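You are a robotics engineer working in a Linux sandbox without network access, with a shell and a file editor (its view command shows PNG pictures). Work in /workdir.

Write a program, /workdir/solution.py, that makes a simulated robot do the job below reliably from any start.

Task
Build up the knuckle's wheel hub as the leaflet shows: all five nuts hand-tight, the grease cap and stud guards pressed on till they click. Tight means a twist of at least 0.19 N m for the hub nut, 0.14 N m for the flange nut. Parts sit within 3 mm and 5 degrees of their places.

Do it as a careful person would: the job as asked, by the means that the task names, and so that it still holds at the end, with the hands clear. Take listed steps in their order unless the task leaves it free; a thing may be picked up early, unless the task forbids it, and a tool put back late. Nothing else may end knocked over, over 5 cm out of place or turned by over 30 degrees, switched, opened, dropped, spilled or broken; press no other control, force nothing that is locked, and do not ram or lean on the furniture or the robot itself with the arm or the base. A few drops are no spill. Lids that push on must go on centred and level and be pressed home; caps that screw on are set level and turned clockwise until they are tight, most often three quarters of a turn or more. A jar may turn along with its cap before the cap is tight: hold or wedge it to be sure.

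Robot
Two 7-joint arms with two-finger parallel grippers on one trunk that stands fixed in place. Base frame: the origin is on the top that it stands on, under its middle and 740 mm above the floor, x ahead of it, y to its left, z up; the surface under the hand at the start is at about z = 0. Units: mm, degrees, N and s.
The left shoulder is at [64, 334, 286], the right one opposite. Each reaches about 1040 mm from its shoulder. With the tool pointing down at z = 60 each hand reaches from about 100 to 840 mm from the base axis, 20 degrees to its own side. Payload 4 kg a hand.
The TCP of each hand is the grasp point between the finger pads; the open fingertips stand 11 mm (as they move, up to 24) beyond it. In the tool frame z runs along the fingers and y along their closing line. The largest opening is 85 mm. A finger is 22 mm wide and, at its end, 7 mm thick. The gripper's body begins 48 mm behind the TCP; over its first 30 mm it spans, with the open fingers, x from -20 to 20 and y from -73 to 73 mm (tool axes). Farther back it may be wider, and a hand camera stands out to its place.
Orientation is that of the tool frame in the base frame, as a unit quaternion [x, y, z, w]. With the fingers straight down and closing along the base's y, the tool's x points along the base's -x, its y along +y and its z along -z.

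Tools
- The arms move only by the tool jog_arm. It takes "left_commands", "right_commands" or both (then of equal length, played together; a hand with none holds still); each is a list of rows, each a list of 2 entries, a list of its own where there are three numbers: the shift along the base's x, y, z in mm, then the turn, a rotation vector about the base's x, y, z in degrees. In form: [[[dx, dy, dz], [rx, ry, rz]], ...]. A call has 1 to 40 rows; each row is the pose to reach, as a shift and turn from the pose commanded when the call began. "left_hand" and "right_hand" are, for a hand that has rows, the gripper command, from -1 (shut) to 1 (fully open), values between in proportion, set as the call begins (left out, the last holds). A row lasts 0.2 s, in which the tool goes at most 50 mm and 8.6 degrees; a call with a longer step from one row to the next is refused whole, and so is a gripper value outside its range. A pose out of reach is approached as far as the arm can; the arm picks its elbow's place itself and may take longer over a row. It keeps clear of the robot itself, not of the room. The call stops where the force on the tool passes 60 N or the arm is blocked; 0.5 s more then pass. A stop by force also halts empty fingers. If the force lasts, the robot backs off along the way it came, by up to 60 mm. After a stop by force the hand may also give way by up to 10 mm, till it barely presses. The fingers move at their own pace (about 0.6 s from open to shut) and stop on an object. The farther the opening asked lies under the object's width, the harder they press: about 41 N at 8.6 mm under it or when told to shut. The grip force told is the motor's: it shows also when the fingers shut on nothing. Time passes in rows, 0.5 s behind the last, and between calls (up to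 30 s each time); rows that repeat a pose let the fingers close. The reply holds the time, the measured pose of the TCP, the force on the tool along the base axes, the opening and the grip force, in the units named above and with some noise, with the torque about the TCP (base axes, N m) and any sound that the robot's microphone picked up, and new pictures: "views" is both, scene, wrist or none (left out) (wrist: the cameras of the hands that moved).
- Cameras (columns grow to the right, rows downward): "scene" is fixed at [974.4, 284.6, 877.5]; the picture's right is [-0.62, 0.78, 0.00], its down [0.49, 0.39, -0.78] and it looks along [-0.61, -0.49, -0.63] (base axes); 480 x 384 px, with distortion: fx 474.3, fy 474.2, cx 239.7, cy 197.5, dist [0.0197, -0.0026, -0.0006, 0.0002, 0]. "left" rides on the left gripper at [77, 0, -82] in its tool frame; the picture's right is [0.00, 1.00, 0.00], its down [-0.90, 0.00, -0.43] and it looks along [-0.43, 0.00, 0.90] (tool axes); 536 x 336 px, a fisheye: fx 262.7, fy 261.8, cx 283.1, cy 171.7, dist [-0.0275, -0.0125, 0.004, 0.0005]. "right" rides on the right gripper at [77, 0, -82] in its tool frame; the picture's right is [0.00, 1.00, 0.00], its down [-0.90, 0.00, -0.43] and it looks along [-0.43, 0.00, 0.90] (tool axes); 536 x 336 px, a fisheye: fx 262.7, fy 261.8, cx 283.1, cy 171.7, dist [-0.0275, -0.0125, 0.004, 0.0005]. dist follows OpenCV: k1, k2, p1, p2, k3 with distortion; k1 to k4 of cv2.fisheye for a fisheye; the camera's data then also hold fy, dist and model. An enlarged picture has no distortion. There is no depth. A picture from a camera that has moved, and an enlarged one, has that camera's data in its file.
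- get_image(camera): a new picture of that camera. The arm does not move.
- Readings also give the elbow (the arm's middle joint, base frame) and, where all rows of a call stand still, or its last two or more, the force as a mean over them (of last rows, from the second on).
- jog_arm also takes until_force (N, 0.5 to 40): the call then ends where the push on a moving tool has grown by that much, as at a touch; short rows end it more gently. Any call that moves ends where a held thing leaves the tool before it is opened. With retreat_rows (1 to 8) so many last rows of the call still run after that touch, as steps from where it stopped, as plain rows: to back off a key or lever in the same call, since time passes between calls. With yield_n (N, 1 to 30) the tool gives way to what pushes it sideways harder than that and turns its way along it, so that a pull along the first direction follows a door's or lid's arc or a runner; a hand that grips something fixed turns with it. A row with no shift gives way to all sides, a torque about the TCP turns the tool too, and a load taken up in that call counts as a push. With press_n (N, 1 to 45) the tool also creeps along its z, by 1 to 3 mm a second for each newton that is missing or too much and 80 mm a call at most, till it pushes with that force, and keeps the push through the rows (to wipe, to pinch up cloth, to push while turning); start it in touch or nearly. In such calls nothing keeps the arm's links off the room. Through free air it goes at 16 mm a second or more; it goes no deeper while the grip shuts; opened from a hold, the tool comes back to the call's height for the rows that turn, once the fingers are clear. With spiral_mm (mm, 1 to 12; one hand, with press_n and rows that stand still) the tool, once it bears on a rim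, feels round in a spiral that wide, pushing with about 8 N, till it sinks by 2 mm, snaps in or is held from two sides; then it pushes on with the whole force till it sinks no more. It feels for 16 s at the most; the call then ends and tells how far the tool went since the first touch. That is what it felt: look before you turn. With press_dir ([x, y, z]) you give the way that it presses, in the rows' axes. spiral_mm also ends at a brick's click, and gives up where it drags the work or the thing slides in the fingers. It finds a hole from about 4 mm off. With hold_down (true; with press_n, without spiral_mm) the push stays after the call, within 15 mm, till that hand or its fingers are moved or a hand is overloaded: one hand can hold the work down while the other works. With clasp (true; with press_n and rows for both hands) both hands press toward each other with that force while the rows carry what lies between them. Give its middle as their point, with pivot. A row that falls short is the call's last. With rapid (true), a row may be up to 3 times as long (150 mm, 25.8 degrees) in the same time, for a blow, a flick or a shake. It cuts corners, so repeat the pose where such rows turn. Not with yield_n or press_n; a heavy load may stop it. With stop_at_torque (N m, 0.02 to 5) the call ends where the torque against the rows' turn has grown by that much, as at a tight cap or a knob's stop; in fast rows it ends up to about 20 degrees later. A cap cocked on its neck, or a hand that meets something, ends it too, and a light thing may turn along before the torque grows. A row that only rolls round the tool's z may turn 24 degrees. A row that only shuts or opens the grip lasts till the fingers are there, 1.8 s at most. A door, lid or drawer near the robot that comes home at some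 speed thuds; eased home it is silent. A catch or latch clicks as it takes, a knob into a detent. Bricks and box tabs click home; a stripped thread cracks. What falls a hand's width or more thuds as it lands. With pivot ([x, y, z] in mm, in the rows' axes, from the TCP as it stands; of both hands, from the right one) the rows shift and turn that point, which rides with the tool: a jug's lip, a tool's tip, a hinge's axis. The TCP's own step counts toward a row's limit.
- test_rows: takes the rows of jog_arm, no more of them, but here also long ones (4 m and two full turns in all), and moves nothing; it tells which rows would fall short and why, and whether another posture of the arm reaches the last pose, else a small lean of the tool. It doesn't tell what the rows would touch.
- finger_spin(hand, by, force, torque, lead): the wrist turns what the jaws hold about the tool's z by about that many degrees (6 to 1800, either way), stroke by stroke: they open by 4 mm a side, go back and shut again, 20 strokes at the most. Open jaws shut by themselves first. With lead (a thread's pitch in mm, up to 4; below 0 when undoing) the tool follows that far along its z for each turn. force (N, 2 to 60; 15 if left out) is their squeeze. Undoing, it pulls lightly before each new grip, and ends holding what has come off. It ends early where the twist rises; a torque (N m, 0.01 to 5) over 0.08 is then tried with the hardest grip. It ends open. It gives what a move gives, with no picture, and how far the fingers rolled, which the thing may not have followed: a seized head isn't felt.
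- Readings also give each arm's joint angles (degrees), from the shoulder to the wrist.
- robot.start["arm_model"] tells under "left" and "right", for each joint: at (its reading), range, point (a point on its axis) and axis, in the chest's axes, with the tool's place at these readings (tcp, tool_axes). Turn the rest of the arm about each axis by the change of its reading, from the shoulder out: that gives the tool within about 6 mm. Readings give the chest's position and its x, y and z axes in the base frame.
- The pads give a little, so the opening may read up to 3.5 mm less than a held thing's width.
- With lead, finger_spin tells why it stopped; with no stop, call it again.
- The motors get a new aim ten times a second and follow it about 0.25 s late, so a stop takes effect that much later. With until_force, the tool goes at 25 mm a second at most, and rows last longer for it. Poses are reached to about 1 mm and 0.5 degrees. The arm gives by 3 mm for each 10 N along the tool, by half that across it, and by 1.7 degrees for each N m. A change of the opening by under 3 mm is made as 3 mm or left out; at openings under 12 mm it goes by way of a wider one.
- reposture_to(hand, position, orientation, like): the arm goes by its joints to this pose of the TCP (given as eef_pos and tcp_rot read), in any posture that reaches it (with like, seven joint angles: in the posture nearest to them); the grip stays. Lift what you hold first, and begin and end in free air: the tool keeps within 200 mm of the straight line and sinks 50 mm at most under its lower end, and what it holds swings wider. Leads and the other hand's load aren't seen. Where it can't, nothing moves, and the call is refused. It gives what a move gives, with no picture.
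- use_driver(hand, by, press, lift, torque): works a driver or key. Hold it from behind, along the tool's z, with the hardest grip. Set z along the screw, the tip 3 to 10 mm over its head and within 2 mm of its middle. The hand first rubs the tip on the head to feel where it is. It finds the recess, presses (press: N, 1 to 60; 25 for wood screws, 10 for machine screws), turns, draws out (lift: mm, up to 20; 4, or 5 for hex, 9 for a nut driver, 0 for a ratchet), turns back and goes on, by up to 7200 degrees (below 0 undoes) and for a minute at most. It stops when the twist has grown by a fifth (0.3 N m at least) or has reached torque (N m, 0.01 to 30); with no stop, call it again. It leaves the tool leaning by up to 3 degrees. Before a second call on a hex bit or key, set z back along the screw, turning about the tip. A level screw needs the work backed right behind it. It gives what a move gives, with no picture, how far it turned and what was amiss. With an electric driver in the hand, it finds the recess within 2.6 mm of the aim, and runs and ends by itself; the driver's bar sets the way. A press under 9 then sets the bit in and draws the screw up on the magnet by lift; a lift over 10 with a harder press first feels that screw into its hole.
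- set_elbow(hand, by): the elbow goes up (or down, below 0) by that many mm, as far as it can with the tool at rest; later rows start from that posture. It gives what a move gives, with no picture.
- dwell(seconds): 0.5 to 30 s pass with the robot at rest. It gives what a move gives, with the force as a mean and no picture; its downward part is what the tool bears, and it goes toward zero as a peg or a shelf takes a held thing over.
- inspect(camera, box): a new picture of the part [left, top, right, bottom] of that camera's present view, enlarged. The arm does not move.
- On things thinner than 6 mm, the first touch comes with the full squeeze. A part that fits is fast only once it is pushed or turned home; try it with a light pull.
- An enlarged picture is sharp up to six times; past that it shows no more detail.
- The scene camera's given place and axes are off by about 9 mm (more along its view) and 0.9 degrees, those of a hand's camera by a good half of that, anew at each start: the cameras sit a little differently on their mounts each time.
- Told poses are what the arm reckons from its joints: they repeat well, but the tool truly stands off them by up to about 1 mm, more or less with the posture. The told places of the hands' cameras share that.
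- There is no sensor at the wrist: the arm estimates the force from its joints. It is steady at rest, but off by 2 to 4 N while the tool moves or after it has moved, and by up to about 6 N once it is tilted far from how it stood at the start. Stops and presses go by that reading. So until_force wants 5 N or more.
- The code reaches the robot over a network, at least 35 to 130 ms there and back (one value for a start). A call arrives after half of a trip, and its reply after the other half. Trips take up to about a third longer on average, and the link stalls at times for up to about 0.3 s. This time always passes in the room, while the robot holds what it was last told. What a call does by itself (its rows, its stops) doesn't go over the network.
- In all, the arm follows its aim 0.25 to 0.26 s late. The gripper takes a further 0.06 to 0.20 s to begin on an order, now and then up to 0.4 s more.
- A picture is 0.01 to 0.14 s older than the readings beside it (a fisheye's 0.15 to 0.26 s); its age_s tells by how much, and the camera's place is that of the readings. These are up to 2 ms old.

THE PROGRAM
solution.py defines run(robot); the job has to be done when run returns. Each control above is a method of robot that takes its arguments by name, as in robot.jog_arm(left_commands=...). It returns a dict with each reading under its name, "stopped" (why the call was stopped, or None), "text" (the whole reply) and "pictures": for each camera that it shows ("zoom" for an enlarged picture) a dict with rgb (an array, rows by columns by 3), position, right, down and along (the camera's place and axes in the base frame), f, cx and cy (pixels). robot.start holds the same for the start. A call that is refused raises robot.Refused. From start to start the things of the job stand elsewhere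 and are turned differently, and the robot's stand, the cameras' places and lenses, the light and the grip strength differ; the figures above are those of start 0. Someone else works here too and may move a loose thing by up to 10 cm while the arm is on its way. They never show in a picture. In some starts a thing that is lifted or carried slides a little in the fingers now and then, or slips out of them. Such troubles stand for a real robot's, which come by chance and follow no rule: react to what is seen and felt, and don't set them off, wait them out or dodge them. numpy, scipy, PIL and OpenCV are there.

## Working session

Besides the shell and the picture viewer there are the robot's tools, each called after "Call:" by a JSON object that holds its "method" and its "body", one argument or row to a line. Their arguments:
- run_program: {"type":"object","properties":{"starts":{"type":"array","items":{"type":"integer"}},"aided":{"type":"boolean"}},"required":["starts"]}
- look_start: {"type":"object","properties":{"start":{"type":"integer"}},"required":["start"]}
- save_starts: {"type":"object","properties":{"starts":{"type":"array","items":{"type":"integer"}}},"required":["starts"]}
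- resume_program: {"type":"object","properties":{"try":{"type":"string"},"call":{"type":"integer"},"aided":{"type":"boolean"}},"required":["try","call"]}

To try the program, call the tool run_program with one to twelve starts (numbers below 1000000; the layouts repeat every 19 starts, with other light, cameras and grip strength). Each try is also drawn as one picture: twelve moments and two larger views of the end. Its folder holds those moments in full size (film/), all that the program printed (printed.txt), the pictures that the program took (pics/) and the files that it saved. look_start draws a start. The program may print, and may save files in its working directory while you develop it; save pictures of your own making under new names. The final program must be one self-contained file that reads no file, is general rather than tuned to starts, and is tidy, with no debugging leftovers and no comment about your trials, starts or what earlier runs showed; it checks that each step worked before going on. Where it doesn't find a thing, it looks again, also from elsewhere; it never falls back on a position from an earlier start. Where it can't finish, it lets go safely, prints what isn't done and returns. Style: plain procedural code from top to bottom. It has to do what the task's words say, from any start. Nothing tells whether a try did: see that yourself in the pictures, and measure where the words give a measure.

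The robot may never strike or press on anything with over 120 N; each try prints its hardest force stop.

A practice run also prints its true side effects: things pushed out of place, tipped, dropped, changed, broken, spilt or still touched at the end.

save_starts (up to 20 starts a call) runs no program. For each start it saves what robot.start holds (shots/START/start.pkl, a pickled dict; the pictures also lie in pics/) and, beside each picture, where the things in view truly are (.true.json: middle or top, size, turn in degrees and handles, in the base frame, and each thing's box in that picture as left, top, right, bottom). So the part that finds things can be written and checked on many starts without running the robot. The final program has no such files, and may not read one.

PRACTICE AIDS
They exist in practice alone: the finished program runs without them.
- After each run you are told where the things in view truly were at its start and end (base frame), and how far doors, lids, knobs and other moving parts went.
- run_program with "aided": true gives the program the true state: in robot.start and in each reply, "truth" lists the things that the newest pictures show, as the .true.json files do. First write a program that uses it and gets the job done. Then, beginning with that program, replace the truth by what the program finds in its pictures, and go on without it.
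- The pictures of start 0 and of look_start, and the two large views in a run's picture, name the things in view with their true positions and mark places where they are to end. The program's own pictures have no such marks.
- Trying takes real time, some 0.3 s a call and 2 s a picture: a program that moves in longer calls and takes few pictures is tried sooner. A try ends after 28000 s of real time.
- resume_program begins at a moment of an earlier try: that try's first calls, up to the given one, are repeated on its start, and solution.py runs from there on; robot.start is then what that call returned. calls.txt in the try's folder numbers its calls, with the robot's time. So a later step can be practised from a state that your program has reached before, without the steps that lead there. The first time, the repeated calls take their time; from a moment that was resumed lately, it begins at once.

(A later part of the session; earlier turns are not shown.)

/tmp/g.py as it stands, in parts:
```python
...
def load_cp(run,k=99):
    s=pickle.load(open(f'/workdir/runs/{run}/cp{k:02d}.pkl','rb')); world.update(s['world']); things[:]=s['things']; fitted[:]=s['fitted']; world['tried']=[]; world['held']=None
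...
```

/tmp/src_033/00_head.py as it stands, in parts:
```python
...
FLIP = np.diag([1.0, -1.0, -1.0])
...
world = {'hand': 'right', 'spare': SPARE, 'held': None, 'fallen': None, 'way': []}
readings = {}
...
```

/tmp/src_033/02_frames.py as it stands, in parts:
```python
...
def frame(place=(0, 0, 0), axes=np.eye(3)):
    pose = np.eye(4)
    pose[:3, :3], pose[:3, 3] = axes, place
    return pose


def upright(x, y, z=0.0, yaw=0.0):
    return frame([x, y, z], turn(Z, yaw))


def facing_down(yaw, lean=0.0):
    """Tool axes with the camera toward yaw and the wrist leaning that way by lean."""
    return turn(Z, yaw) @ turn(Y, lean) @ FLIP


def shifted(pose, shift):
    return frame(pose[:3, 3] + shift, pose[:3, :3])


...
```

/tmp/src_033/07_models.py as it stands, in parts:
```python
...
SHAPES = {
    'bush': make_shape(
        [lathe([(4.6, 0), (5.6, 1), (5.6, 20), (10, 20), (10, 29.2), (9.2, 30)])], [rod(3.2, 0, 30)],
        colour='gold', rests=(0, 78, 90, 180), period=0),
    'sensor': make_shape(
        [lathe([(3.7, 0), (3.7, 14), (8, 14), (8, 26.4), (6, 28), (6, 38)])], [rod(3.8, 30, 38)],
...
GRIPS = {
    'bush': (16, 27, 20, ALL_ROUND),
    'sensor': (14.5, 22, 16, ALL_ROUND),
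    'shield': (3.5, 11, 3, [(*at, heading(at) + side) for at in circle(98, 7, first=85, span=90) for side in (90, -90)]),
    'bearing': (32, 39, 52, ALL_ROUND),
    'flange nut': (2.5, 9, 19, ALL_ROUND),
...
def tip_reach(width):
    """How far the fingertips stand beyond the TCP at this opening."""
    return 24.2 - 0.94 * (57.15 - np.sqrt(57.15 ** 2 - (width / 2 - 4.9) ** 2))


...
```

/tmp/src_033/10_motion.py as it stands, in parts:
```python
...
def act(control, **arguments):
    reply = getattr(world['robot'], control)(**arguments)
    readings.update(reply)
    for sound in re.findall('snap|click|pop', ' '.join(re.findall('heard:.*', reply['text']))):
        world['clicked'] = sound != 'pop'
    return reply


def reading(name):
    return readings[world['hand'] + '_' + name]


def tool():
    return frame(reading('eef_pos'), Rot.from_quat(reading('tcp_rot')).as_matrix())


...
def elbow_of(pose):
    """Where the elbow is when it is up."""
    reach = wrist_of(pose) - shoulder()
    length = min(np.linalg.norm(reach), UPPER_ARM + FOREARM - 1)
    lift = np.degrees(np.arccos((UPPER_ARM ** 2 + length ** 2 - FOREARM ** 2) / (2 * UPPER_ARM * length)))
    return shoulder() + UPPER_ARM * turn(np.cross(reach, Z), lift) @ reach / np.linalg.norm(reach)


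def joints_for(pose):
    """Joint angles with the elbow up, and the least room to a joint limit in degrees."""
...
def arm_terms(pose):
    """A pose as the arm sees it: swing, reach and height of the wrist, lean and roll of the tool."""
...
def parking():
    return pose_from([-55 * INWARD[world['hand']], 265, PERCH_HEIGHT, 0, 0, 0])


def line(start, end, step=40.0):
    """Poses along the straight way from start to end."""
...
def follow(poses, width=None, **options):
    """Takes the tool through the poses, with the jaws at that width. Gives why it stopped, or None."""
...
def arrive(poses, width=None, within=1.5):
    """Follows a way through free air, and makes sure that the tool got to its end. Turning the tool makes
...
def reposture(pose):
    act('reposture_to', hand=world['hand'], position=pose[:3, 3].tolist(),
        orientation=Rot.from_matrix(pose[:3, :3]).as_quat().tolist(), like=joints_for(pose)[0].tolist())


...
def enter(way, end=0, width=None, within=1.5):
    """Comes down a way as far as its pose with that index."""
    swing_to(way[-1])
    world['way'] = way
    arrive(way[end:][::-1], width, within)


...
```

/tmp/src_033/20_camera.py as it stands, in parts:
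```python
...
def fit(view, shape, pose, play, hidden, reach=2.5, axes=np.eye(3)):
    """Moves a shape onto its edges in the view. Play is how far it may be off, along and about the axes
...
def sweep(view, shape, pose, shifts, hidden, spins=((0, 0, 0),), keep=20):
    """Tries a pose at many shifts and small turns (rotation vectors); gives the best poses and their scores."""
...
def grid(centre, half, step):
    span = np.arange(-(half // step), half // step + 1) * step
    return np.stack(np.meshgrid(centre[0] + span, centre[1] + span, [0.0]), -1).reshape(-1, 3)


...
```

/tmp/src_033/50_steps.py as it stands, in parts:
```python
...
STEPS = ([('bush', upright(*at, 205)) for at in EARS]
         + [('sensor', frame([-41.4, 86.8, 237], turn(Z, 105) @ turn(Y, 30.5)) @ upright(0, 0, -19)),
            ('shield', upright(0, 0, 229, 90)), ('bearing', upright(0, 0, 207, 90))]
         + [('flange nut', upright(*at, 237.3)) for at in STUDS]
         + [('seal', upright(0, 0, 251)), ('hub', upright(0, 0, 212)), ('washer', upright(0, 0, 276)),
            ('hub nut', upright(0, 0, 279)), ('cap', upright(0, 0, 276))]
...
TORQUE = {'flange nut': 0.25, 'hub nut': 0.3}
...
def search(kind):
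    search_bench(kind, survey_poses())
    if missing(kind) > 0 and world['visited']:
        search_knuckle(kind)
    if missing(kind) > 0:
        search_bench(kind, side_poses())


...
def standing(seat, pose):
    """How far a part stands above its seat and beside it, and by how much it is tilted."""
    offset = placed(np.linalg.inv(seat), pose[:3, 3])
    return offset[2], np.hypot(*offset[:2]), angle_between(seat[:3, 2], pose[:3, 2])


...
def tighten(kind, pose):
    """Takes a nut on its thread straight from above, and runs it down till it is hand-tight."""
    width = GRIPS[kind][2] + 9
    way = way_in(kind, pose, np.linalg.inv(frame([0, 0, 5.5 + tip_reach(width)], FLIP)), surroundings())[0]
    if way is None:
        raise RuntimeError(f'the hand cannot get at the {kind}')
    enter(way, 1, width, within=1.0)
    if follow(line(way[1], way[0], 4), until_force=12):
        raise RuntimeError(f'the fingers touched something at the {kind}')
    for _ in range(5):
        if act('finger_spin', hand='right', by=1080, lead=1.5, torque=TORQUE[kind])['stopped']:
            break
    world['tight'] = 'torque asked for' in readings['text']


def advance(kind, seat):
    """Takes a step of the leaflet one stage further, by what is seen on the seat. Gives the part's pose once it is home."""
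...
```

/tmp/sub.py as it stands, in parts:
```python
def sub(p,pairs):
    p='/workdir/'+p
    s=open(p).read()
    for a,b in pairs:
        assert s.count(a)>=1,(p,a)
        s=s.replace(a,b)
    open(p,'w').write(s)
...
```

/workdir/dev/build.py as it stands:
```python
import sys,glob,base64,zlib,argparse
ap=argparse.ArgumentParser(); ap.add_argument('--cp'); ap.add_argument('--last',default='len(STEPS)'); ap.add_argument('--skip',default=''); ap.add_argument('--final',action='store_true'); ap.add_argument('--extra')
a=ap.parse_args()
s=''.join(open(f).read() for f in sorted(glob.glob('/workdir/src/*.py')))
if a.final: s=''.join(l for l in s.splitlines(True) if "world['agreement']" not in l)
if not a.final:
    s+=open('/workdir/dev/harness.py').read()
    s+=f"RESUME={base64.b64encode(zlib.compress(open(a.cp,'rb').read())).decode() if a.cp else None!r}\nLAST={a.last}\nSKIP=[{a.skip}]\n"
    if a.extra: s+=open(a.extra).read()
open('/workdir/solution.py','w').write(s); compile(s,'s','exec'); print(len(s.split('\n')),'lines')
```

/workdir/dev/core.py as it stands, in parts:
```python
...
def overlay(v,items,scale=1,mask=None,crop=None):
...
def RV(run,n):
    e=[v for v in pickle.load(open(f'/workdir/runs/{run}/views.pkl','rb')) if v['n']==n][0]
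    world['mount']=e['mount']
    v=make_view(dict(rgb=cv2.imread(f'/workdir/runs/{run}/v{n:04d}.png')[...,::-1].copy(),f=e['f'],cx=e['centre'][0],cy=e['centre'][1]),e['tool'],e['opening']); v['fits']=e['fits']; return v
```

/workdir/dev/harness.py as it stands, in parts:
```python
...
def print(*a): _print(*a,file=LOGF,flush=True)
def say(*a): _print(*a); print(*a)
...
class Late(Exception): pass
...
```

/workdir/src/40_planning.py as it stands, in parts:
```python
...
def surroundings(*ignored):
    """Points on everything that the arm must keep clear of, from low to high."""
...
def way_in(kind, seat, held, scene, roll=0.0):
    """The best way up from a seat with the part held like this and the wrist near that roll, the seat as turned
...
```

```bash
cd /workdir; ls runs/034_start1006 | grep -v "^v0\|^cp"; sed -n 272,281p runs/034_start1006/calls.txt | cut -c1-400; export OMP_NUM_THREADS=1 OPENBLAS_NUM_THREADS=1; cat > /tmp/a.py <<'E'
exec(open('/tmp/g.py').read())
load_cp('034_start1006',99)
for p in world['way']: print(arm_terms(p), joints_for(p)[0])
E
python3 /tmp/a.py; grep -h -A2 "twist at the wrist rose" runs/034_start10*/trace.txt | grep jog_ar | awk '{print $3}' | sort -n | uniq -c | tr '\n' ' '
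```

```text
calls.txt
film
film.png
pics
printed.txt
solution.py
trace.txt
views.pkl
272 896.2 s jog_arm
273 897.5 s jog_arm
274 959.2 s finger_spin
275 1021.2 s finger_spin
276 1072.5 s finger_spin
277 1074.6 s set_elbow
278 1078.0 s jog_arm
279 1078.8 s set_elbow
280 1079.6 s jog_arm
281 1080.4 s set_elbow
[ -3.32 219.37 300.22   0.    -0.     1.78] [ -3.32 -10.07   0.   121.35  -0.    68.72   1.78]
[ -3.32 219.37 315.22   0.    -0.     1.78] [ -3.32 -10.87   0.   119.04  -0.    71.83   1.78]
[ -3.32 219.37 330.22   0.    -0.     1.78] [ -3.32 -11.53   0.   116.67  -0.    74.86   1.78]
[ -3.32 225.5  354.97   0.    -0.     1.78] [ -3.32 -11.46   0.   111.99  -0.    79.47   1.78]
[ -3.32 231.62 379.73   0.    -0.     1.78] [ -3.32 -11.1    0.   107.16  -0.    83.94   1.78]
[ -3.32 237.75 404.49   0.    -0.     1.78] [ -3.32 -10.48   0.   102.17  -0.    88.31   1.78]
[ -3.32 243.87 429.24   0.    -0.     1.78] [-3.32 -9.6   0.   96.99 -0.   92.61  1.78]
[ -3.32 250.   454.     0.    -0.     1.78] [-3.32 -8.49  0.   91.58 -0.   96.91  1.78]
     13 1      25 2      11 3       4 5       1 6       8 7       7 8       3 9       7 10       9 11       4 12       8 13       3 14       1 15       1 23       1 27       1 30       1 31 
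```

View /workdir/runs/034_start1006/film.png

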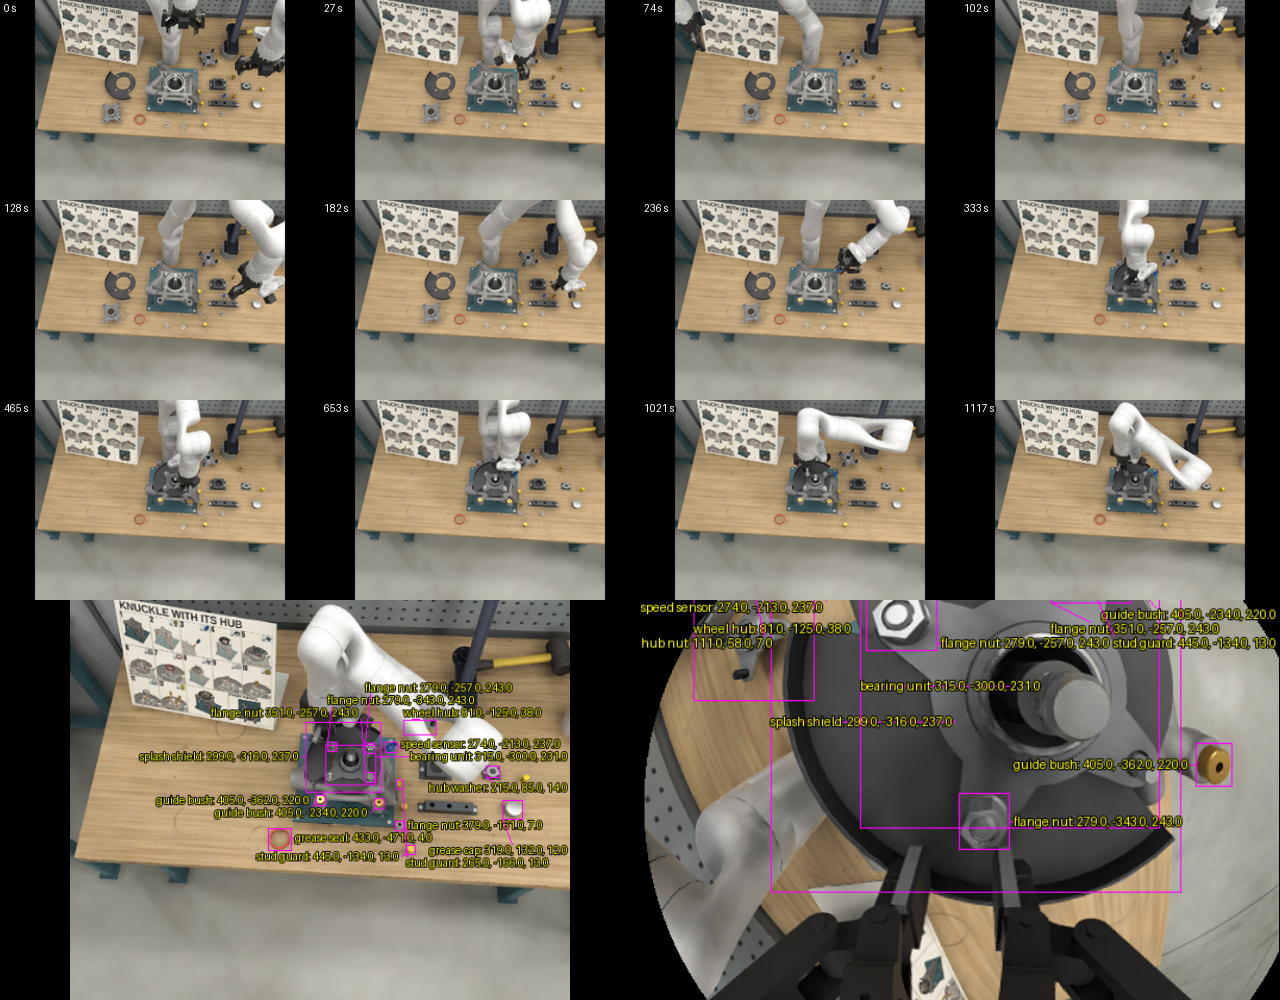

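```bash
cd /workdir; grep -h "finger 0" runs/034_start10*/trace.txt | awk '{for(i=1;i<=NF;i++) if($i=="q3") printf "%s ", $(i+1); if ($0 ~ /stopped/) printf "| "}'; echo; cat > /tmp/spin.py <<'E'

def run(robot):
    world.update(robot=robot,held=None,way=[]); readings.update(robot.start)
    world['hand'] = 'left'; reposture(parking()); world['hand']='right'
    def show(tag):
        say(tag,'roll %.0f'%arm_terms(tool())[5],'q',np.array(reading('joint angles')),'elbow',np.array(reading('elbow')),'off %.0f'%np.linalg.norm(reading('elbow')-elbow_of(tool())), readings['clock'])
    for yaw in (0,75):
        reposture(frame([279,-343,430],facing_down(yaw))); arrive(line(tool(),frame([279,-343,320],facing_down(yaw))),28); show('start')
        for k in range(3):
            try:
                r=act('finger_spin',hand='right',by=1080,lead=0.1,torque=.25); show('spin'); say(r['text'][-160:])
            except Exception as e: say('refused',e); break
        arrive(line(tool(),shifted(tool(),110*Z)),within=5); show('up')
E
python3 dev/build.py --extra /tmp/spin.py
```

```text
0 -2 -7 | -24 -22 -6 | -45 -46 -55 | 2 3 1 | -16 -15 -3 | -4 -5 -9 | -22 -23 -7 | -19 -20 2 | 0 1 -1 | -14 -14 -5 | -1 -5 -7 | -24 -26 -10 | -20 -44 -52 | 2 2 0 | -12 -13 0 | -4 -4 -8 | -25 -25 -7 | -19 -18 -1 | 2 1 1 | -15 -16 -1 | -2 -2 -9 | -23 -26 -13 | -20 -45 -56 | 2 3 -1 | -14 -14 -1 | -2 -4 -12 | -24 -25 -14 | -22 -24 -4 | -2 -1 -4 | -16 -16 -7 | -5 -4 -9 | -26 -24 -8 | -20 -44 -56 | -4 -5 -8 | -23 -24 -7 | -18 -16 1 | 1 2 -1 | -11 -12 -3 | -2 -4 -8 | -22 -22 -7 | -19 -18 1 | 1 1 0 | -11 -14 1 | 2 0 -18 | -17 -19 -19 | -22 -24 -7 | -3 -5 -10 | -15 -16 -13 | -4 -3 -10 | -24 -24 -7 | -21 -19 0 | 0 0 1 | -14 -14 -4 | -4 -6 -8 | -20 -24 -10 | -18 -19 2 | 1 2 0 | -14 -14 -1 | 
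1936 lines
```

Call:
{"method": "run_program", "body": {
  "starts": [0],
  "aided": true
}}

```text
start 0: the program ran to its end; ended at 38 s after 13 calls; force stops 0; side effects: none; picture: runs/035_start0/film.png
truly, at the start (base frame, mm): splash shield middle [198.0, -703.0, 8.0], turned -178.0 degrees; bearing unit middle [407.0, -584.0, 24.0], turned 10.0 degrees; grease seal middle [415.0, -385.0, 4.0], turned -122.0 degrees; wheel hub middle [144.0, -14.0, 38.0], turned 0.0 degrees; hub washer middle [215.0, 85.0, 14.0], turned 90.0 degrees; guide bush middle [215.0, -68.0, 13.0], turned 42.0 degrees; guide bush middle [430.0, -90.0, 15.0], turned 27.0 degrees; speed sensor middle [233.0, -256.0, 29.0], turned 48.0 degrees; flange nut middle [410.0, 57.0, 7.0], turned -166.0 degrees; flange nut middle [65.0, 47.0, 7.0], turned -114.0 degrees; flange nut middle [283.0, 83.0, 7.0], turned 135.0 degrees; flange nut middle [229.0, 162.0, 7.0], turned -125.0 degrees; hub nut middle [91.0, -177.0, 7.0], turned 164.0 degrees; grease cap middle [166.0, 154.0, 12.0], turned 96.0 degrees; stud guard middle [406.0, -228.0, 13.0], turned 37.0 degrees; stud guard middle [384.0, -97.0, 13.0], turned -113.0 degrees
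truly, at the end (base frame, mm): splash shield middle [198.0, -703.0, 8.0], turned -178.0 degrees; bearing unit middle [407.0, -584.0, 24.0], turned 10.0 degrees; grease seal middle [415.0, -385.0, 4.0], turned -122.0 degrees; wheel hub middle [144.0, -14.0, 38.0], turned 0.0 degrees; hub washer middle [215.0, 85.0, 14.0], turned 90.0 degrees; guide bush middle [215.0, -68.0, 13.0], turned 42.0 degrees; guide bush middle [430.0, -90.0, 15.0], turned 27.0 degrees; flange nut middle [410.0, 57.0, 7.0], turned -166.0 degrees; flange nut middle [65.0, 47.0, 7.0], turned -114.0 degrees; flange nut middle [283.0, 83.0, 7.0], turned 135.0 degrees; flange nut middle [229.0, 162.0, 7.0], turned -125.0 degrees; hub nut middle [91.0, -177.0, 7.0], turned 164.0 degrees; grease cap middle [166.0, 154.0, 12.0], turned 96.0 degrees; stud guard middle [406.0, -228.0, 13.0], turned 37.0 degrees; stud guard middle [384.0, -97.0, 13.0], turned -113.0 degrees; stud guard middle [428.0, -45.0, 13.0], turned -175.0 degrees
start roll 3 q [ -4.8 -12.1  -1.1 114.5  -0.1  77.5   3.8] elbow [ -28.9 -328.1  696.9] off 3 17.0
spin roll 3 q [ -4.8 -12.2  -1.1 114.5  -0.1  77.5   3.8] elbow [ -28.9 -328.1  696.9] off 3 19.3
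n: [0.2, 0.1, 285.7]
chest axes: [[1.0, 0.0, 0.0], [0.0, 1.0, 0.0], [0.0, 0.0, 1.0]]
fingers rolled: 0.0
strokes: 0
stopped: the jaws are shut, and hold nothing
spin roll 3 q [ -4.8 -12.2  -1.1 114.5  -0.1  77.5   3.8] elbow [ -28.9 -328.1  696.9] off 3 21.3
n: [0.2, 0.1, 285.7]
chest axes: [[1.0, 0.0, 0.0], [0.0, 1.0, 0.0], [0.0, 0.0, 1.0]]
fingers rolled: 0.0
strokes: 0
stopped: the jaws are shut, and hold nothing
spin roll 3 q [ -4.8 -12.2  -1.1 114.5  -0.1  77.5   3.8] elbow [ -28.9 -328.1  696.9] off 3 23.4
n: [0.2, 0.1, 285.7]
chest axes: [[1.0, 0.0, 0.0], [0.0, 1.0, 0.0], [0.0, 0.0, 1.0]]
fingers rolled: 0.0
strokes: 0
stopped: the jaws are shut, and hold nothing
up roll 3 q [ -4.5 -13.   -0.7  94.9   0.   97.8   3.9] elbow [ -35. -328.  696.] off 3 24.5
start roll 79 q [ -3.7 -12.1   0.  114.5   0.   77.5  79. ] elbow [ -27.9 -330.1  696.9] off 5 30.2
spin roll 79 q [ -3.8 -11.9   0.4 114.4  -0.4  77.7  79.5] elbow [ -27.2 -330.2  698.2] off 6 32.5
n: [0.2, 0.1, 285.7]
chest axes: [[1.0, 0.0, 0.0], [0.0, 1.0, 0.0], [0.0, 0.0, 1.0]]
fingers rolled: 0.0
strokes: 0
stopped: the jaws are shut, and hold nothing
spin roll 79 q [ -3.8 -11.9   0.4 114.4  -0.4  77.7  79.5] elbow [ -27.2 -330.2  698.2] off 6 34.5
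n: [0.2, 0.1, 285.7]
chest axes: [[1.0, 0.0, 0.0], [0.0, 1.0, 0.0], [0.0, 0.0, 1.0]]
fingers rolled: 0.0
strokes: 0
stopped: the jaws are shut, and hold nothing
spin roll 79 q [ -3.8 -11.9   0.4 114.4  -0.4  77.7  79.5] elbow [ -27.2 -330.2  698.2] off 6 36.6
n: [0.2, 0.1, 285.7]
chest axes: [[1.0, 0.0, 0.0], [0.0, 1.0, 0.0], [0.0, 0.0, 1.0]]
fingers rolled: 0.0
strokes: 0
stopped: the jaws are shut, and hold nothing
up roll 79 q [ -3.  -12.7   0.9  94.8  -0.3  97.9  79. ] elbow [ -32.9 -331.1  696.1] off 7 37.7
```

```bash
cd /workdir; cat > /tmp/spin.py <<'E'

def show(tag):
    say(tag,'roll %.0f'%arm_terms(tool())[5],'q',np.array(reading('joint angles')),'elbow',np.array(reading('elbow')),'off %.0f'%np.linalg.norm(reading('elbow')-elbow_of(tool())), 'z %.1f'%tool()[2,3],readings['clock'],readings['text'].split('chest axes')[-1].split(']]')[-1].replace('\n',' ')[:90])
def tighten(kind, pose):
    width = GRIPS[kind][2] + 9
    mode=int(round(world['knuckle'][0,3]*1000))%2 if False else MODE()
    way = way_in(kind, pose, np.linalg.inv(frame([0, 0, 5.5 + tip_reach(width)], FLIP)), surroundings(),(0,75,130)[mode])[0]
    enter(way, 1, width, within=1.0)
    follow(line(way[1], way[0], 4), until_force=12); show('start')
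    for _ in range(4):
        stopped=act('finger_spin', hand='right', by=(170,500,1080,1080)[_], lead=1.5, torque=TORQUE[kind])['stopped']; show('spin')
        if stopped: break
    raise Late('done')
def MODE():
    y=[t['pose'][1,3] for t in things if t['kind']=='shield'][0]
    return 0 if y<-650 else 1 if y<-560 else 2
E
python3 dev/build.py --extra /tmp/spin.py --skip 0,1,2,3,4,5,6
```

```text
1939 lines
```

Call:
{"method": "run_program", "body": {
  "starts": [0,1,3],
  "aided": true
}}

```text
start 0: the program ran to its end; ended at 392 s after 103 calls; force stops 0; side effects: none; picture: runs/036_start0/film.png
truly, at the start (base frame, mm): splash shield middle [198.0, -703.0, 8.0], turned -178.0 degrees; bearing unit middle [407.0, -584.0, 24.0], turned 10.0 degrees; grease seal middle [415.0, -385.0, 4.0], turned -122.0 degrees; wheel hub middle [144.0, -14.0, 38.0], turned 0.0 degrees; hub washer middle [215.0, 85.0, 14.0], turned 90.0 degrees; guide bush middle [215.0, -68.0, 13.0], turned 42.0 degrees; guide bush middle [430.0, -90.0, 15.0], turned 27.0 degrees; speed sensor middle [233.0, -256.0, 29.0], turned 48.0 degrees; flange nut middle [410.0, 57.0, 7.0], turned -166.0 degrees; flange nut middle [65.0, 47.0, 7.0], turned -114.0 degrees; flange nut middle [283.0, 83.0, 7.0], turned 135.0 degrees; flange nut middle [229.0, 162.0, 7.0], turned -125.0 degrees; hub nut middle [91.0, -177.0, 7.0], turned 164.0 degrees; grease cap middle [166.0, 154.0, 12.0], turned 96.0 degrees; stud guard middle [406.0, -228.0, 13.0], turned 37.0 degrees; stud guard middle [384.0, -97.0, 13.0], turned -113.0 degrees
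truly, at the end (base frame, mm): splash shield middle [198.0, -703.0, 8.0], turned -178.0 degrees; bearing unit middle [407.0, -584.0, 24.0], turned 10.0 degrees; grease seal middle [415.0, -385.0, 4.0], turned -122.0 degrees; wheel hub middle [144.0, -14.0, 38.0], turned 0.0 degrees; hub washer middle [215.0, 85.0, 14.0], turned 90.0 degrees; guide bush middle [215.0, -68.0, 13.0], turned 42.0 degrees; guide bush middle [430.0, -90.0, 15.0], turned 27.0 degrees; flange nut middle [410.0, 57.0, 7.0], turned -166.0 degrees; flange nut middle [65.0, 47.0, 7.0], turned -114.0 degrees; flange nut middle [279.0, -343.0, 244.0], turned 31.0 degrees; flange nut middle [229.0, 162.0, 7.0], turned -125.0 degrees; hub nut middle [91.0, -177.0, 7.0], turned 164.0 degrees; grease cap middle [166.0, 154.0, 12.0], turned 96.0 degrees; stud guard middle [406.0, -228.0, 13.0], turned 37.0 degrees; stud guard middle [384.0, -97.0, 13.0], turned -113.0 degrees; stud guard middle [428.0, -45.0, 13.0], turned -175.0 degrees
start roll 2 q [ -3.7 -10.4   0.3 121.7  -0.1  68.5   2.8] elbow [ -16.1 -330.1  700.3] off 5 z 276.0 202.4 
spin roll -168 q [ -29.2  -10.3  -20.7  121.    -3.8   68.5 -161.1] elbow [ -10.2 -297.1  698.9] off 29 z 275.3 211.5  fingers rolled: 170.0 strokes: 2
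spin roll -129 q [ -21.5  -10.3  -14.9  121.8   -2.4   67.6 -123.9] elbow [ -13. -307.  700.] off 19 z 272.5 254.7  fingers rolled: 500.0 strokes: 4
spin roll 101 q [-124.1  -56.6  -44.8  121.4  -37.   102.  -175.5] elbow [253.1 -33.  513. ] off 437 z 269.4 318.1  fingers rolled: 850.0 strokes: 6
spin roll -178 q [ -97.8  -32.6  -56.3  121.4  -26.5   78.8 -128.5] elbow [ 82.8 -99.9 636.9] off 254 z 267.0 382.7  fingers rolled: 681.0 strokes: 6 stopped: the twist at the wrist rose to the torque asked
on.py", line 1751, in advance
    return tighten(kind, pose)
  File "solution.py", line 1935, in tighten
    raise Late('done')
<run_path>.Late: done

failed in step flange nut 382.7

start 1: the program ran to its end; ended at 413 s after 102 calls; force stops 0; side effects: none; picture: runs/036_start1/film.png
truly, at the start (base frame, mm): splash shield middle [242.0, -581.0, 8.0], turned -2.0 degrees; bearing unit middle [405.0, -465.0, 24.0], turned -82.0 degrees; grease seal middle [410.0, -659.0, 4.0], turned 4.0 degrees; wheel hub middle [409.0, -74.0, 38.0], turned 98.0 degrees; hub washer middle [215.0, 85.0, 14.0], turned 90.0 degrees; guide bush middle [485.0, -288.0, 15.0], turned -124.0 degrees; guide bush middle [80.0, -175.0, 15.0], turned 135.0 degrees; speed sensor middle [195.0, 176.0, 19.0], turned 60.0 degrees; flange nut middle [158.0, -145.0, 7.0], turned 40.0 degrees; flange nut middle [244.0, 10.0, 7.0], turned -170.0 degrees; flange nut middle [294.0, -160.0, 7.0], turned -123.0 degrees; flange nut middle [450.0, 162.0, 7.0], turned -13.0 degrees; hub nut middle [314.0, 173.0, 7.0], turned -91.0 degrees; grease cap middle [420.0, -288.0, 12.0], turned -62.0 degrees; stud guard middle [281.0, -61.0, 13.0], turned 10.0 degrees; stud guard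 middle [373.0, 92.0, 13.0], turned 174.0 degrees
truly, at the end (base frame, mm): splash shield middle [242.0, -581.0, 8.0], turned -2.0 degrees; bearing unit middle [405.0, -465.0, 24.0], turned -82.0 degrees; grease seal middle [410.0, -659.0, 4.0], turned 4.0 degrees; wheel hub middle [409.0, -74.0, 38.0], turned 98.0 degrees; hub washer middle [215.0, 85.0, 14.0], turned 90.0 degrees; guide bush middle [485.0, -288.0, 15.0], turned -124.0 degrees; guide bush middle [80.0, -175.0, 15.0], turned 135.0 degrees; speed sensor middle [195.0, 176.0, 19.0], turned 60.0 degrees; flange nut middle [279.0, -343.0, 244.0], turned -15.0 degrees; flange nut middle [244.0, 10.0, 7.0], turned -170.0 degrees; flange nut middle [294.0, -160.0, 7.0], turned -123.0 degrees; flange nut middle [450.0, 162.0, 7.0], turned -13.0 degrees; hub nut middle [314.0, 173.0, 7.0], turned -91.0 degrees; grease cap middle [420.0, -288.0, 12.0], turned -62.0 degrees; stud guard middle [281.0, -61.0, 13.0], turned 10.0 degrees; stud guard middle [373.0, 92.0, 13.0], turned 174.0 degrees
start roll 82 q [  4.2 -10.8   6.5 121.8   1.4  68.5  80.1] elbow [ -17.9 -341.2  698.9] off 16 z 276.8 229.4 
spin roll -89 q [-20.5 -10.4 -13.8 121.3  -2.5  68.5 -83.8] elbow [ -13.9 -308.   698.9] off 18 z 275.8 238.3  fingers rolled: 170.0 strokes: 2
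spin roll -48 q [-11.4 -10.2  -5.9 122.   -1.4  67.7 -45.7] elbow [ -15. -320.  700.] off 5 z 272.9 281.3  fingers rolled: 500.0 strokes: 4
spin roll -169 q [ -28.4  -10.2  -20.6  122.3   -3.4   67.  -162.1] elbow [  -9.9 -299.   699.8] off 28 z 268.3 340.9  fingers rolled: 840.0 strokes: 6
spin roll -104 q [-72.9 -16.9 -51.4 121.9 -13.9  69.3 -79.4] elbow [  15.1 -211.   687. ] off 118 z 265.7 405.7  fingers rolled: 643.0 strokes: 7 stopped: the twist at the wrist rose to the torque asked
on.py", line 1751, in advance
    return tighten(kind, pose)
  File "solution.py", line 1935, in tighten
    raise Late('done')
<run_path>.Late: done

failed in step flange nut 405.7

start 3: the program ran to its end; ended at 390 s after 105 calls; force stops 0; side effects: none; picture: runs/036_start3/film.png
truly, at the start (base frame, mm): splash shield middle [237.0, -557.0, 8.0], turned 13.0 degrees; bearing unit middle [437.0, -494.0, 24.0], turned 120.0 degrees; grease seal middle [380.0, -749.0, 4.0], turned 117.0 degrees; wheel hub middle [155.0, -88.0, 38.0], turned -64.0 degrees; hub washer middle [215.0, 85.0, 14.0], turned 90.0 degrees; guide bush middle [368.0, -128.0, 15.0], turned -26.0 degrees; guide bush middle [458.0, 37.0, 15.0], turned -165.0 degrees; speed sensor middle [466.0, -26.0, 19.0], turned -54.0 degrees; flange nut middle [450.0, -30.0, 7.0], turned 50.0 degrees; flange nut middle [449.0, -263.0, 7.0], turned -8.0 degrees; flange nut middle [363.0, 60.0, 7.0], turned -30.0 degrees; flange nut middle [276.0, 151.0, 7.0], turned -137.0 degrees; hub nut middle [274.0, 236.0, 7.0], turned 107.0 degrees; grease cap middle [430.0, -194.0, 12.0], turned 43.0 degrees; stud guard middle [389.0, 8.0, 13.0], turned 82.0 degrees; stud guard middle [358.0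, 185.0, 13.0], turned 176.0 degrees
truly, at the end (base frame, mm): splash shield middle [237.0, -557.0, 8.0], turned 13.0 degrees; bearing unit middle [437.0, -494.0, 24.0], turned 120.0 degrees; grease seal middle [380.0, -749.0, 4.0], turned 117.0 degrees; wheel hub middle [155.0, -88.0, 38.0], turned -64.0 degrees; hub washer middle [215.0, 85.0, 14.0], turned 90.0 degrees; guide bush middle [368.0, -128.0, 15.0], turned -26.0 degrees; guide bush middle [458.0, 37.0, 15.0], turned -165.0 degrees; speed sensor middle [466.0, -26.0, 19.0], turned -54.0 degrees; flange nut middle [450.0, -30.0, 7.0], turned 50.0 degrees; flange nut middle [279.0, -343.0, 244.0], turned -74.0 degrees; flange nut middle [363.0, 60.0, 7.0], turned -30.0 degrees; flange nut middle [276.0, 151.0, 7.0], turned -137.0 degrees; hub nut middle [274.0, 236.0, 7.0], turned 107.0 degrees; grease cap middle [430.0, -194.0, 12.0], turned 43.0 degrees; stud guard middle [389.0, 8.0, 13.0], turned 82.0 degrees; stud guard middle [358.0, 185.0, 13.0], turned 176.0 degrees
start roll 81 q [  4.4 -10.4   7.  121.9   1.2  68.1  78.7] elbow [ -14.1 -340.9  699.9] off 16 z 274.4 202.4 
spin roll -89 q [-19.4 -10.  -12.6 121.5  -2.3  68.1 -85.2] elbow [ -12.1 -311.1  700.1] off 14 z 273.6 211.5  fingers rolled: 170.0 strokes: 2
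spin roll 131 q [-102.5  -35.4  -54.7  120.8  -28.8   82.8 -175.2] elbow [106.  -85.9 626.1] off 277 z 272.5 248.0  fingers rolled: 500.0 strokes: 4
spin roll 102 q [-125.1  -55.9  -44.7  121.7  -37.1  102.3 -175.2] elbow [255.9 -39.1 517.9] off 433 z 269.5 319.5  fingers rolled: 930.0 strokes: 6
spin roll -160 q [ -75.4  -18.   -51.2  121.9  -15.6   70.  -133.1] elbow [  18.  -202.   683.8] off 127 z 267.0 383.1  fingers rolled: 608.0 strokes: 6
on.py", line 1751, in advance
    return tighten(kind, pose)
  File "solution.py", line 1935, in tighten
    raise Late('done')
<run_path>.Late: done

failed in step flange nut 383.1
```

```bash
cd /workdir; python3 - <<'E'
exec(open('/tmp/sub.py').read())
sub('src/50_steps.py',[("""    world['tight'] = 'torque asked for' in readings['text']
""","""    world['tight'] = 'torque asked for' in readings['text']
    lifted = shifted(tool(), 15 * Z)  # the wrist may be wound by more than half a turn; its own angle tells the way back
    arrive([lifted] + line(lifted, lifted @ upright(0, 0, 0, reading('joint angles')[6])), within=5)
""")])
import re,glob,collections,numpy as np
D=collections.defaultdict(list)
for f in glob.glob('/workdir/runs/0[23][348]_start*/trace.txt'):
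    for l in open(f):
        m=re.search(r'ONSEAT (.*?) \(.*array\(\[(.*)\]\)\) q (.*)',l)
        if m: D[m[1]].append([float(x) for x in m[2].split(',')]+[float(m[3])])
for k,v in D.items():
    v=np.array(v); 
    if 'nut' in k:
        w=v[v[:,0]>=5]; print(k,'start',len(w),np.percentile(w[:,0],[0,5,50,95,100]).round(1)); v=v[v[:,0]<5]
    print(k,len(v),'h',np.percentile(v[:,0],[0,5,50,95,100]).round(1),np.sort(v[:,0])[-5:],'beside',v[:,1].max(),'tilt',np.sort(v[:,2])[-3:],'q',np.sort(v[:,3])[:4])
E
```

```text
bush 59 h [-0.9  0.3  1.   1.8  2. ] [1.7 1.8 1.9 1.9 2. ] beside 2.6 tilt [0.9 1.  1. ] q [0.74 0.76 0.76 0.78]
sensor 33 h [-1.3 -1.  -0.5  0.1  0.1] [-0.   0.   0.1  0.1  0.1] beside 2.4 tilt [0.4 0.5 0.6] q [0.74 0.76 0.76 0.76]
shield 34 h [0.3 1.  1.6 2.1 2.2] [2.  2.1 2.1 2.2 2.2] beside 1.4 tilt [0.6 0.7 0.7] q [0.71 0.71 0.72 0.73]
bearing 31 h [-1.3 -1.1 -0.3  0.2  0.6] [ 0.  -0.   0.1  0.3  0.6] beside 1.5 tilt [0.8 1.  1.1] q [0.52 0.53 0.54 0.55]
flange nut start 106 [ 7.3  8.7 10.  11.  11.8]
flange nut 105 h [-3.6 -2.7 -0.7  1.6  2.1] [1.6 1.8 2.  2.1 2.1] beside 2.6 tilt [2.3 2.4 2.5] q [0.48 0.49 0.5  0.5 ]
seal 28 h [-1.2 -1.  -0.2  0.7  0.7] [0.5 0.7 0.7 0.7 0.7] beside 1.6 tilt [0.9 0.9 1.3] q [0.6  0.6  0.61 0.62]
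hub 48 h [-0.1  0.3  0.9  1.4  1.7] [1.4 1.4 1.4 1.5 1.7] beside 1.8 tilt [0.3 0.3 0.3] q [0.53 0.54 0.55 0.56]
hub nut start 23 [6.8 6.9 7.4 8.6 8.6]
hub nut 23 h [-2.9 -2.3 -1.5 -0.5  1.9] [-0.9 -0.9 -0.6 -0.5  1.9] beside 3.0 tilt [1.8 2.  2. ] q [0.66 0.66 0.67 0.67]
guard 87 h [1.4 1.5 2.5 3.6 3.9] [3.6 3.8 3.8 3.9 3.9] beside 1.8 tilt [0.5 0.6 0.6] q [0.73 0.74 0.74 0.74]
washer 23 h [-1.5 -1.   0.7  3.6  7.9] [2.3 2.4 3.1 3.7 7.9] beside 1.9 tilt [1.4 1.5 1.6] q [0.51 0.52 0.53 0.53]
cap 21 h [-1.5 -1.4 -0.9 -0.3  1.8] [-0.5 -0.4 -0.3 -0.3  1.8] beside 2.3 tilt [0.9 1.  1.9] q [0.61 0.78 0.78 0.78]
```

```bash
cd /workdir; export OMP_NUM_THREADS=1 OPENBLAS_NUM_THREADS=1; cat src/20_camera.py; cat > /tmp/a.py <<'E'
exec(open('/tmp/g.py').read())
load_cp('034_start1005',11)
kind,seat=STEPS[11]; seat=world['knuckle']@seat
ims=[]
for n in (391,404):
    view=RV('034_start1005',n); shape=dict(SHAPES[kind],sunk=-1)
    shifts = np.vstack([grid([0, 0], 1.5, 0.75) + height * Z for height in np.arange(-3, 28, 0.75)]) @ seat[:3, :3].T
    guesses = [seat] + sweep(view, shape, seat, shifts, view['fingers'], [np.zeros(3)], 60)[0][::10]
    fits = [fit(view, shape, guess, [1, 1, 2, 2, 2, 4], view['fingers'], 1.5) for guess in guesses]
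    for p,q in fits: print(n,np.array(standing(seat,p)),round(q,2))
    ims+=[overlay(view,[(kind,fits[0][0])],crop=400),overlay(view,[(kind,max(fits,key=lambda f:f[1])[0])],crop=400)]
cv2.imwrite('/tmp/s.png',np.hstack(ims)[...,::-1])
E
python3 /tmp/a.py
```

```text
# ---------------------------------------------------------------- the hand's camera

def project(view, points):
    local = (points - view['pose'][:3, 3]) @ view['pose'][:3, :3]
    return view['centre'] + view['f'] * local[..., :2] / np.maximum(local[..., 2:], 1.0)


def outline_mask(view, point_sets, grow=2):
    mask = np.zeros(view['rgb'].shape[:2], np.uint8)
    for points in point_sets:
        pixels = (8 * np.clip(project(view, points), -3000, 3000)).round().astype(np.int32)
        cv2.fillConvexPoly(mask, cv2.convexHull(pixels), 1, shift=3)
    return cv2.dilate(mask, np.ones((2 * grow + 1,) * 2)) > 0


def shape_mask(view, shape, pose, grow=2):
    return outline_mask(view, [placed(pose, corners) for corners in shape['lumps']], grow)


def aim_view(view):
    """Sets the camera's pose from the mount, and masks the fingers."""
    view['pose'] = view['tool'] @ world['mount']
    corners = [[(x, y, z) for x in box[:, 0] for y in box[:, 1] for z in box[:, 2]]
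               for box in gripper_boxes(view['opening'])[:11]]
    view['fingers'] = outline_mask(view, [placed(view['tool'], box) for box in corners])


def make_view(picture, pose, width):
    tone = np.log(picture['rgb'].astype(np.float32) + 16)
    view = dict(rgb=picture['rgb'], tone=cv2.GaussianBlur(tone, (0, 0), 0.9), f=picture['f'],
                centre=np.array([picture['cx'], picture['cy']]), tool=pose, opening=width)
    aim_view(view)
    return view


def lookup(image, pixels, outside):
    column, row = np.round(pixels[..., 0]).astype(int), np.round(pixels[..., 1]).astype(int)
    inside = (column >= 2) & (row >= 2) & (column < image.shape[1] - 2) & (row < image.shape[0] - 2)
    return np.where(inside, image[row * inside, column * inside], outside)


def visible_edges(view, shape, pose, hidden):
    """The edges of a shape that show in a view, in the shape's frame, and their share of all that face it."""
    points, tangents = edges_from(shape, placed(np.linalg.inv(pose), view['pose'][:3, 3]))
    shown = ~lookup(hidden, project(view, placed(pose, points)), True)
    return points[shown], tangents[shown], shown.mean() if len(shown) else 0.0


def edge_pulls(view, pose, points, tangents, reach):
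    """For each edge point: how far across the nearest edge of the picture lies (pixels), how much that
    counts, and how the point's pixel moves with a shift of the point."""
    spots = placed(pose, points)
    pixels = project(view, spots)
    slopes = np.stack([(project(view, spots + 0.01 * axis) - pixels) / 0.01 for axis in (X, Y, Z)], 2)
    along = np.einsum('nij,nj->ni', slopes, tangents @ pose[:3, :3].T)
    normal = along[:, ::-1] * [1, -1] / np.linalg.norm(along, axis=1)[:, None]
    offsets = np.arange(-reach - 1, reach + 1.01, 0.5)
    probes = (pixels[:, None] + offsets[:, None] * normal[:, None]).astype(np.float32)
    sideways = (1.5 * normal[:, None, ::-1] * [1, -1]).astype(np.float32)
    tones = sum(cv2.remap(view['tone'], probes + k * sideways, None, cv2.INTER_LINEAR, borderMode=cv2.BORDER_REPLICATE)
                for k in (-1, 0, 1)) / 3
    steep = np.linalg.norm(tones[:, 2:] - tones[:, :-2], axis=2)
    before, here, after = steep[:, :-2], steep[:, 1:-1], steep[:, 2:]
    offsets = offsets[2:-2]
    merit = ((here >= before) & (here > after)) * np.minimum(here / 0.06, 1) * np.exp(-(offsets / reach) ** 2)
    best, rows = merit.argmax(1), np.arange(len(spots))
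    before, here, after = before[rows, best], here[rows, best], after[rows, best]
    fine = np.clip((before - after) / (2 * (before - 2 * here + after) - 1e-9), -1, 1)
    weight = (merit[rows, best] > 0) * np.clip((here - 0.015) / 0.05, 0, 1)
    return offsets[best] + 0.5 * fine, weight, np.einsum('ni,nij->nj', normal, slopes)


def nudged(pose, step, centre):
    """The pose after a small shift and a small turn (radians) about a centre."""
    spin = Rot.from_rotvec(step[3:]).as_matrix()
    return frame(centre + step[:3] + spin @ (pose[:3, 3] - centre), spin @ pose[:3, :3])


def fit(view, shape, pose, play, hidden, reach=2.5, axes=np.eye(3)):
    """Moves a shape onto its edges in the view. Play is how far it may be off, along and about the axes
    (mm, degrees); reach is how far edges are sought (mm). Gives the pose and the share of edges that agree."""
    scale = view['f'] / np.linalg.norm(placed(pose, shape['middle']) - view['pose'][:3, 3])
    freedom = np.kron(np.eye(2), axes) * np.r_[play[:3], np.radians(play[3:])]
    moved = np.zeros(6)
    for turn_count, pixels in enumerate(np.geomspace(max(reach * scale, 2.0), 1.5, 8)):
        if turn_count % 3 == 0:
            points, tangents, _ = visible_edges(view, shape, pose, hidden)
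        if len(points) < 12:
            return pose, 0.0
        centre = placed(pose, shape['middle'])
        pull, weight, slope = edge_pulls(view, pose, points, tangents, np.ceil(2 * pixels) / 2)
        rows = np.c_[slope, np.cross(placed(pose, points) - centre, slope)] @ freedom
        step = np.zeros(6)
        for _ in range(4):
            trust = 0.15 * weight / (1 + ((pull - rows @ step) / (0.4 * pixels)) ** 2)
            step = np.linalg.solve(rows.T @ (rows * trust[:, None]) + np.eye(6), rows.T @ (trust * pull) - moved)
        moved += step
        pose = nudged(pose, freedom @ step, centre)
    return pose, float(np.mean(weight * np.exp(-0.5 * (pull - rows @ step) ** 2)))


def grain(view):
    """The direction of the picture's edges as a double angle, as long as the edge is strong (1 at most)."""
    if 'grain' not in view:
        dx, dy = (cv2.Sobel(view['tone'], cv2.CV_32F, *order, scale=1 / 8) for order in ((1, 0), (0, 1)))
        energy = cv2.GaussianBlur(np.dstack([(dx * dx - dy * dy).sum(2), (2 * dx * dy).sum(2)]), (0, 0), 0.8)
        size = np.linalg.norm(energy, axis=2) + 1e-9
        view['grain'] = (energy[..., 0] + 1j * energy[..., 1]) / size * np.clip((np.sqrt(size) - 0.01) / 0.04, 0, 1)
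    return view['grain']


def sweep(view, shape, pose, shifts, hidden, spins=((0, 0, 0),), keep=20):
    """Tries a pose at many shifts and small turns (rotation vectors); gives the best poses and their scores."""
    centre, middle = shifts.mean(0), placed(pose, shape['middle'])
    points, tangents = edges_from(shape, placed(np.linalg.inv(shifted(pose, centre)), view['pose'][:3, 3]))
    chosen = np.random.default_rng(0).permutation(len(points))[:144]
    spins = np.radians(spins)
    turns = Rot.from_rotvec(spins).as_matrix().transpose(0, 2, 1)
    points = middle + (placed(pose, points[chosen]) - middle) @ turns
    along = project(view, points + centre + tangents[chosen] @ pose[:3, :3].T @ turns) - project(view, points + centre)
    wanted = -np.exp(-2j * np.arctan2(along[..., 1], along[..., 0]))
    field = np.where(hidden, np.nan, grain(view))
    spin, shift = np.divmod(np.arange(len(spins) * len(shifts)), len(shifts))
    total = np.zeros(len(spin))
    for first in range(0, len(chosen), 16):
        found = lookup(field, project(view, points[spin, first:first + 16] + shifts[shift, None]), np.nan)
        agree = np.maximum((found * wanted[spin, first:first + 16]).real, 0) ** 2 / (np.abs(found) + 1e-6)
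        total += np.nan_to_num(agree, nan=0.25).sum(1)
        best = np.argsort(-total)[:max(keep, len(total) // 3)]
        spin, shift, total = spin[best], shift[best], total[best]
    return ([nudged(pose, np.r_[shifts[j], spins[i]], middle) for i, j in zip(spin[:keep], shift[:keep])],
            total[:keep] / len(chosen))


def grid(centre, half, step):
    span = np.arange(-(half // step), half // step + 1) * step
    return np.stack(np.meshgrid(centre[0] + span, centre[1] + span, [0.0]), -1).reshape(-1, 3)


def disc(half, step):
    points = grid([0, 0], half, step)
    return points[np.linalg.norm(points, axis=1) <= half]


def reduced(view, hidden, factor):
    """Smaller copies of a view and a mask, for coarse searches."""
    tone, hidden = (cv2.resize(image.astype(np.float32), None, fx=1 / factor, fy=1 / factor, interpolation=cv2.INTER_AREA)
                    for image in (view['tone'], hidden))
    return dict(pose=view['pose'], f=view['f'] / factor, centre=(view['centre'] + 0.5) / factor - 0.5, tone=tone), hidden > 0.5


def camera_pose(aim, distance, axes, ray=(-0.3, 0.0, 0.954)):
    """The tool's pose from which the camera sees a point at that distance, along that ray of the tool."""
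    return frame(aim - axes @ (world['mount'][:3, 3] + distance * np.array(ray)), axes)


def box_round(points, pose, least=30):
    """The part of the fisheye picture that holds the points."""
    lens = world['lens']
    local = placed(np.linalg.inv(pose @ world['mount']), points)
    off = np.hypot(local[:, 0], local[:, 1]) + 1e-9
    angle = np.arctan2(off, local[:, 2])
    bent = angle * np.polyval([*lens['dist'][::-1], 1], angle ** 2)
    pixels = [lens['cx'], lens['cy']] + local[:, :2] * (bent / off)[:, None] * [lens['f'], lens['fy']]
    size = np.array(lens['rgb'].shape[1::-1])
    low, high = np.clip(pixels.min(0), 0, size), np.clip(pixels.max(0), 0, size)
    half = np.maximum((high - low) / 2, least)
    centre = np.clip((low + high) / 2, half, size - half)
    return [int(v) for v in (*(centre - half), *(centre + half))]


def look(points=None, box=None):
    """An enlarged picture of the right hand's camera that holds the points."""
    reply = act('inspect', camera='right', box=box or box_round(np.asarray(points), tool()))
    return make_view(reply['pictures']['zoom'], tool(), reading('opening'))
391 [0.34 0.3  0.62] 0.29
391 [1.16 2.36 1.15] 0.5
391 [7.58 1.48 0.95] 0.49
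391 [3.44 1.67 0.51] 0.49
391 [5.16 0.64 0.78] 0.5
391 [7.73 1.02 0.95] 0.51
391 [7.88 1.95 1.08] 0.51
404 [2.67 0.24 3.1 ] 0.36
404 [2.28 1.54 0.8 ] 0.53
404 [8.59 0.85 0.24] 0.52
404 [3.29 0.65 0.51] 0.5
404 [9.2  2.15 1.27] 0.44
404 [7.88 1.6  1.23] 0.5
404 [8.39 1.04 1.09] 0.47
```

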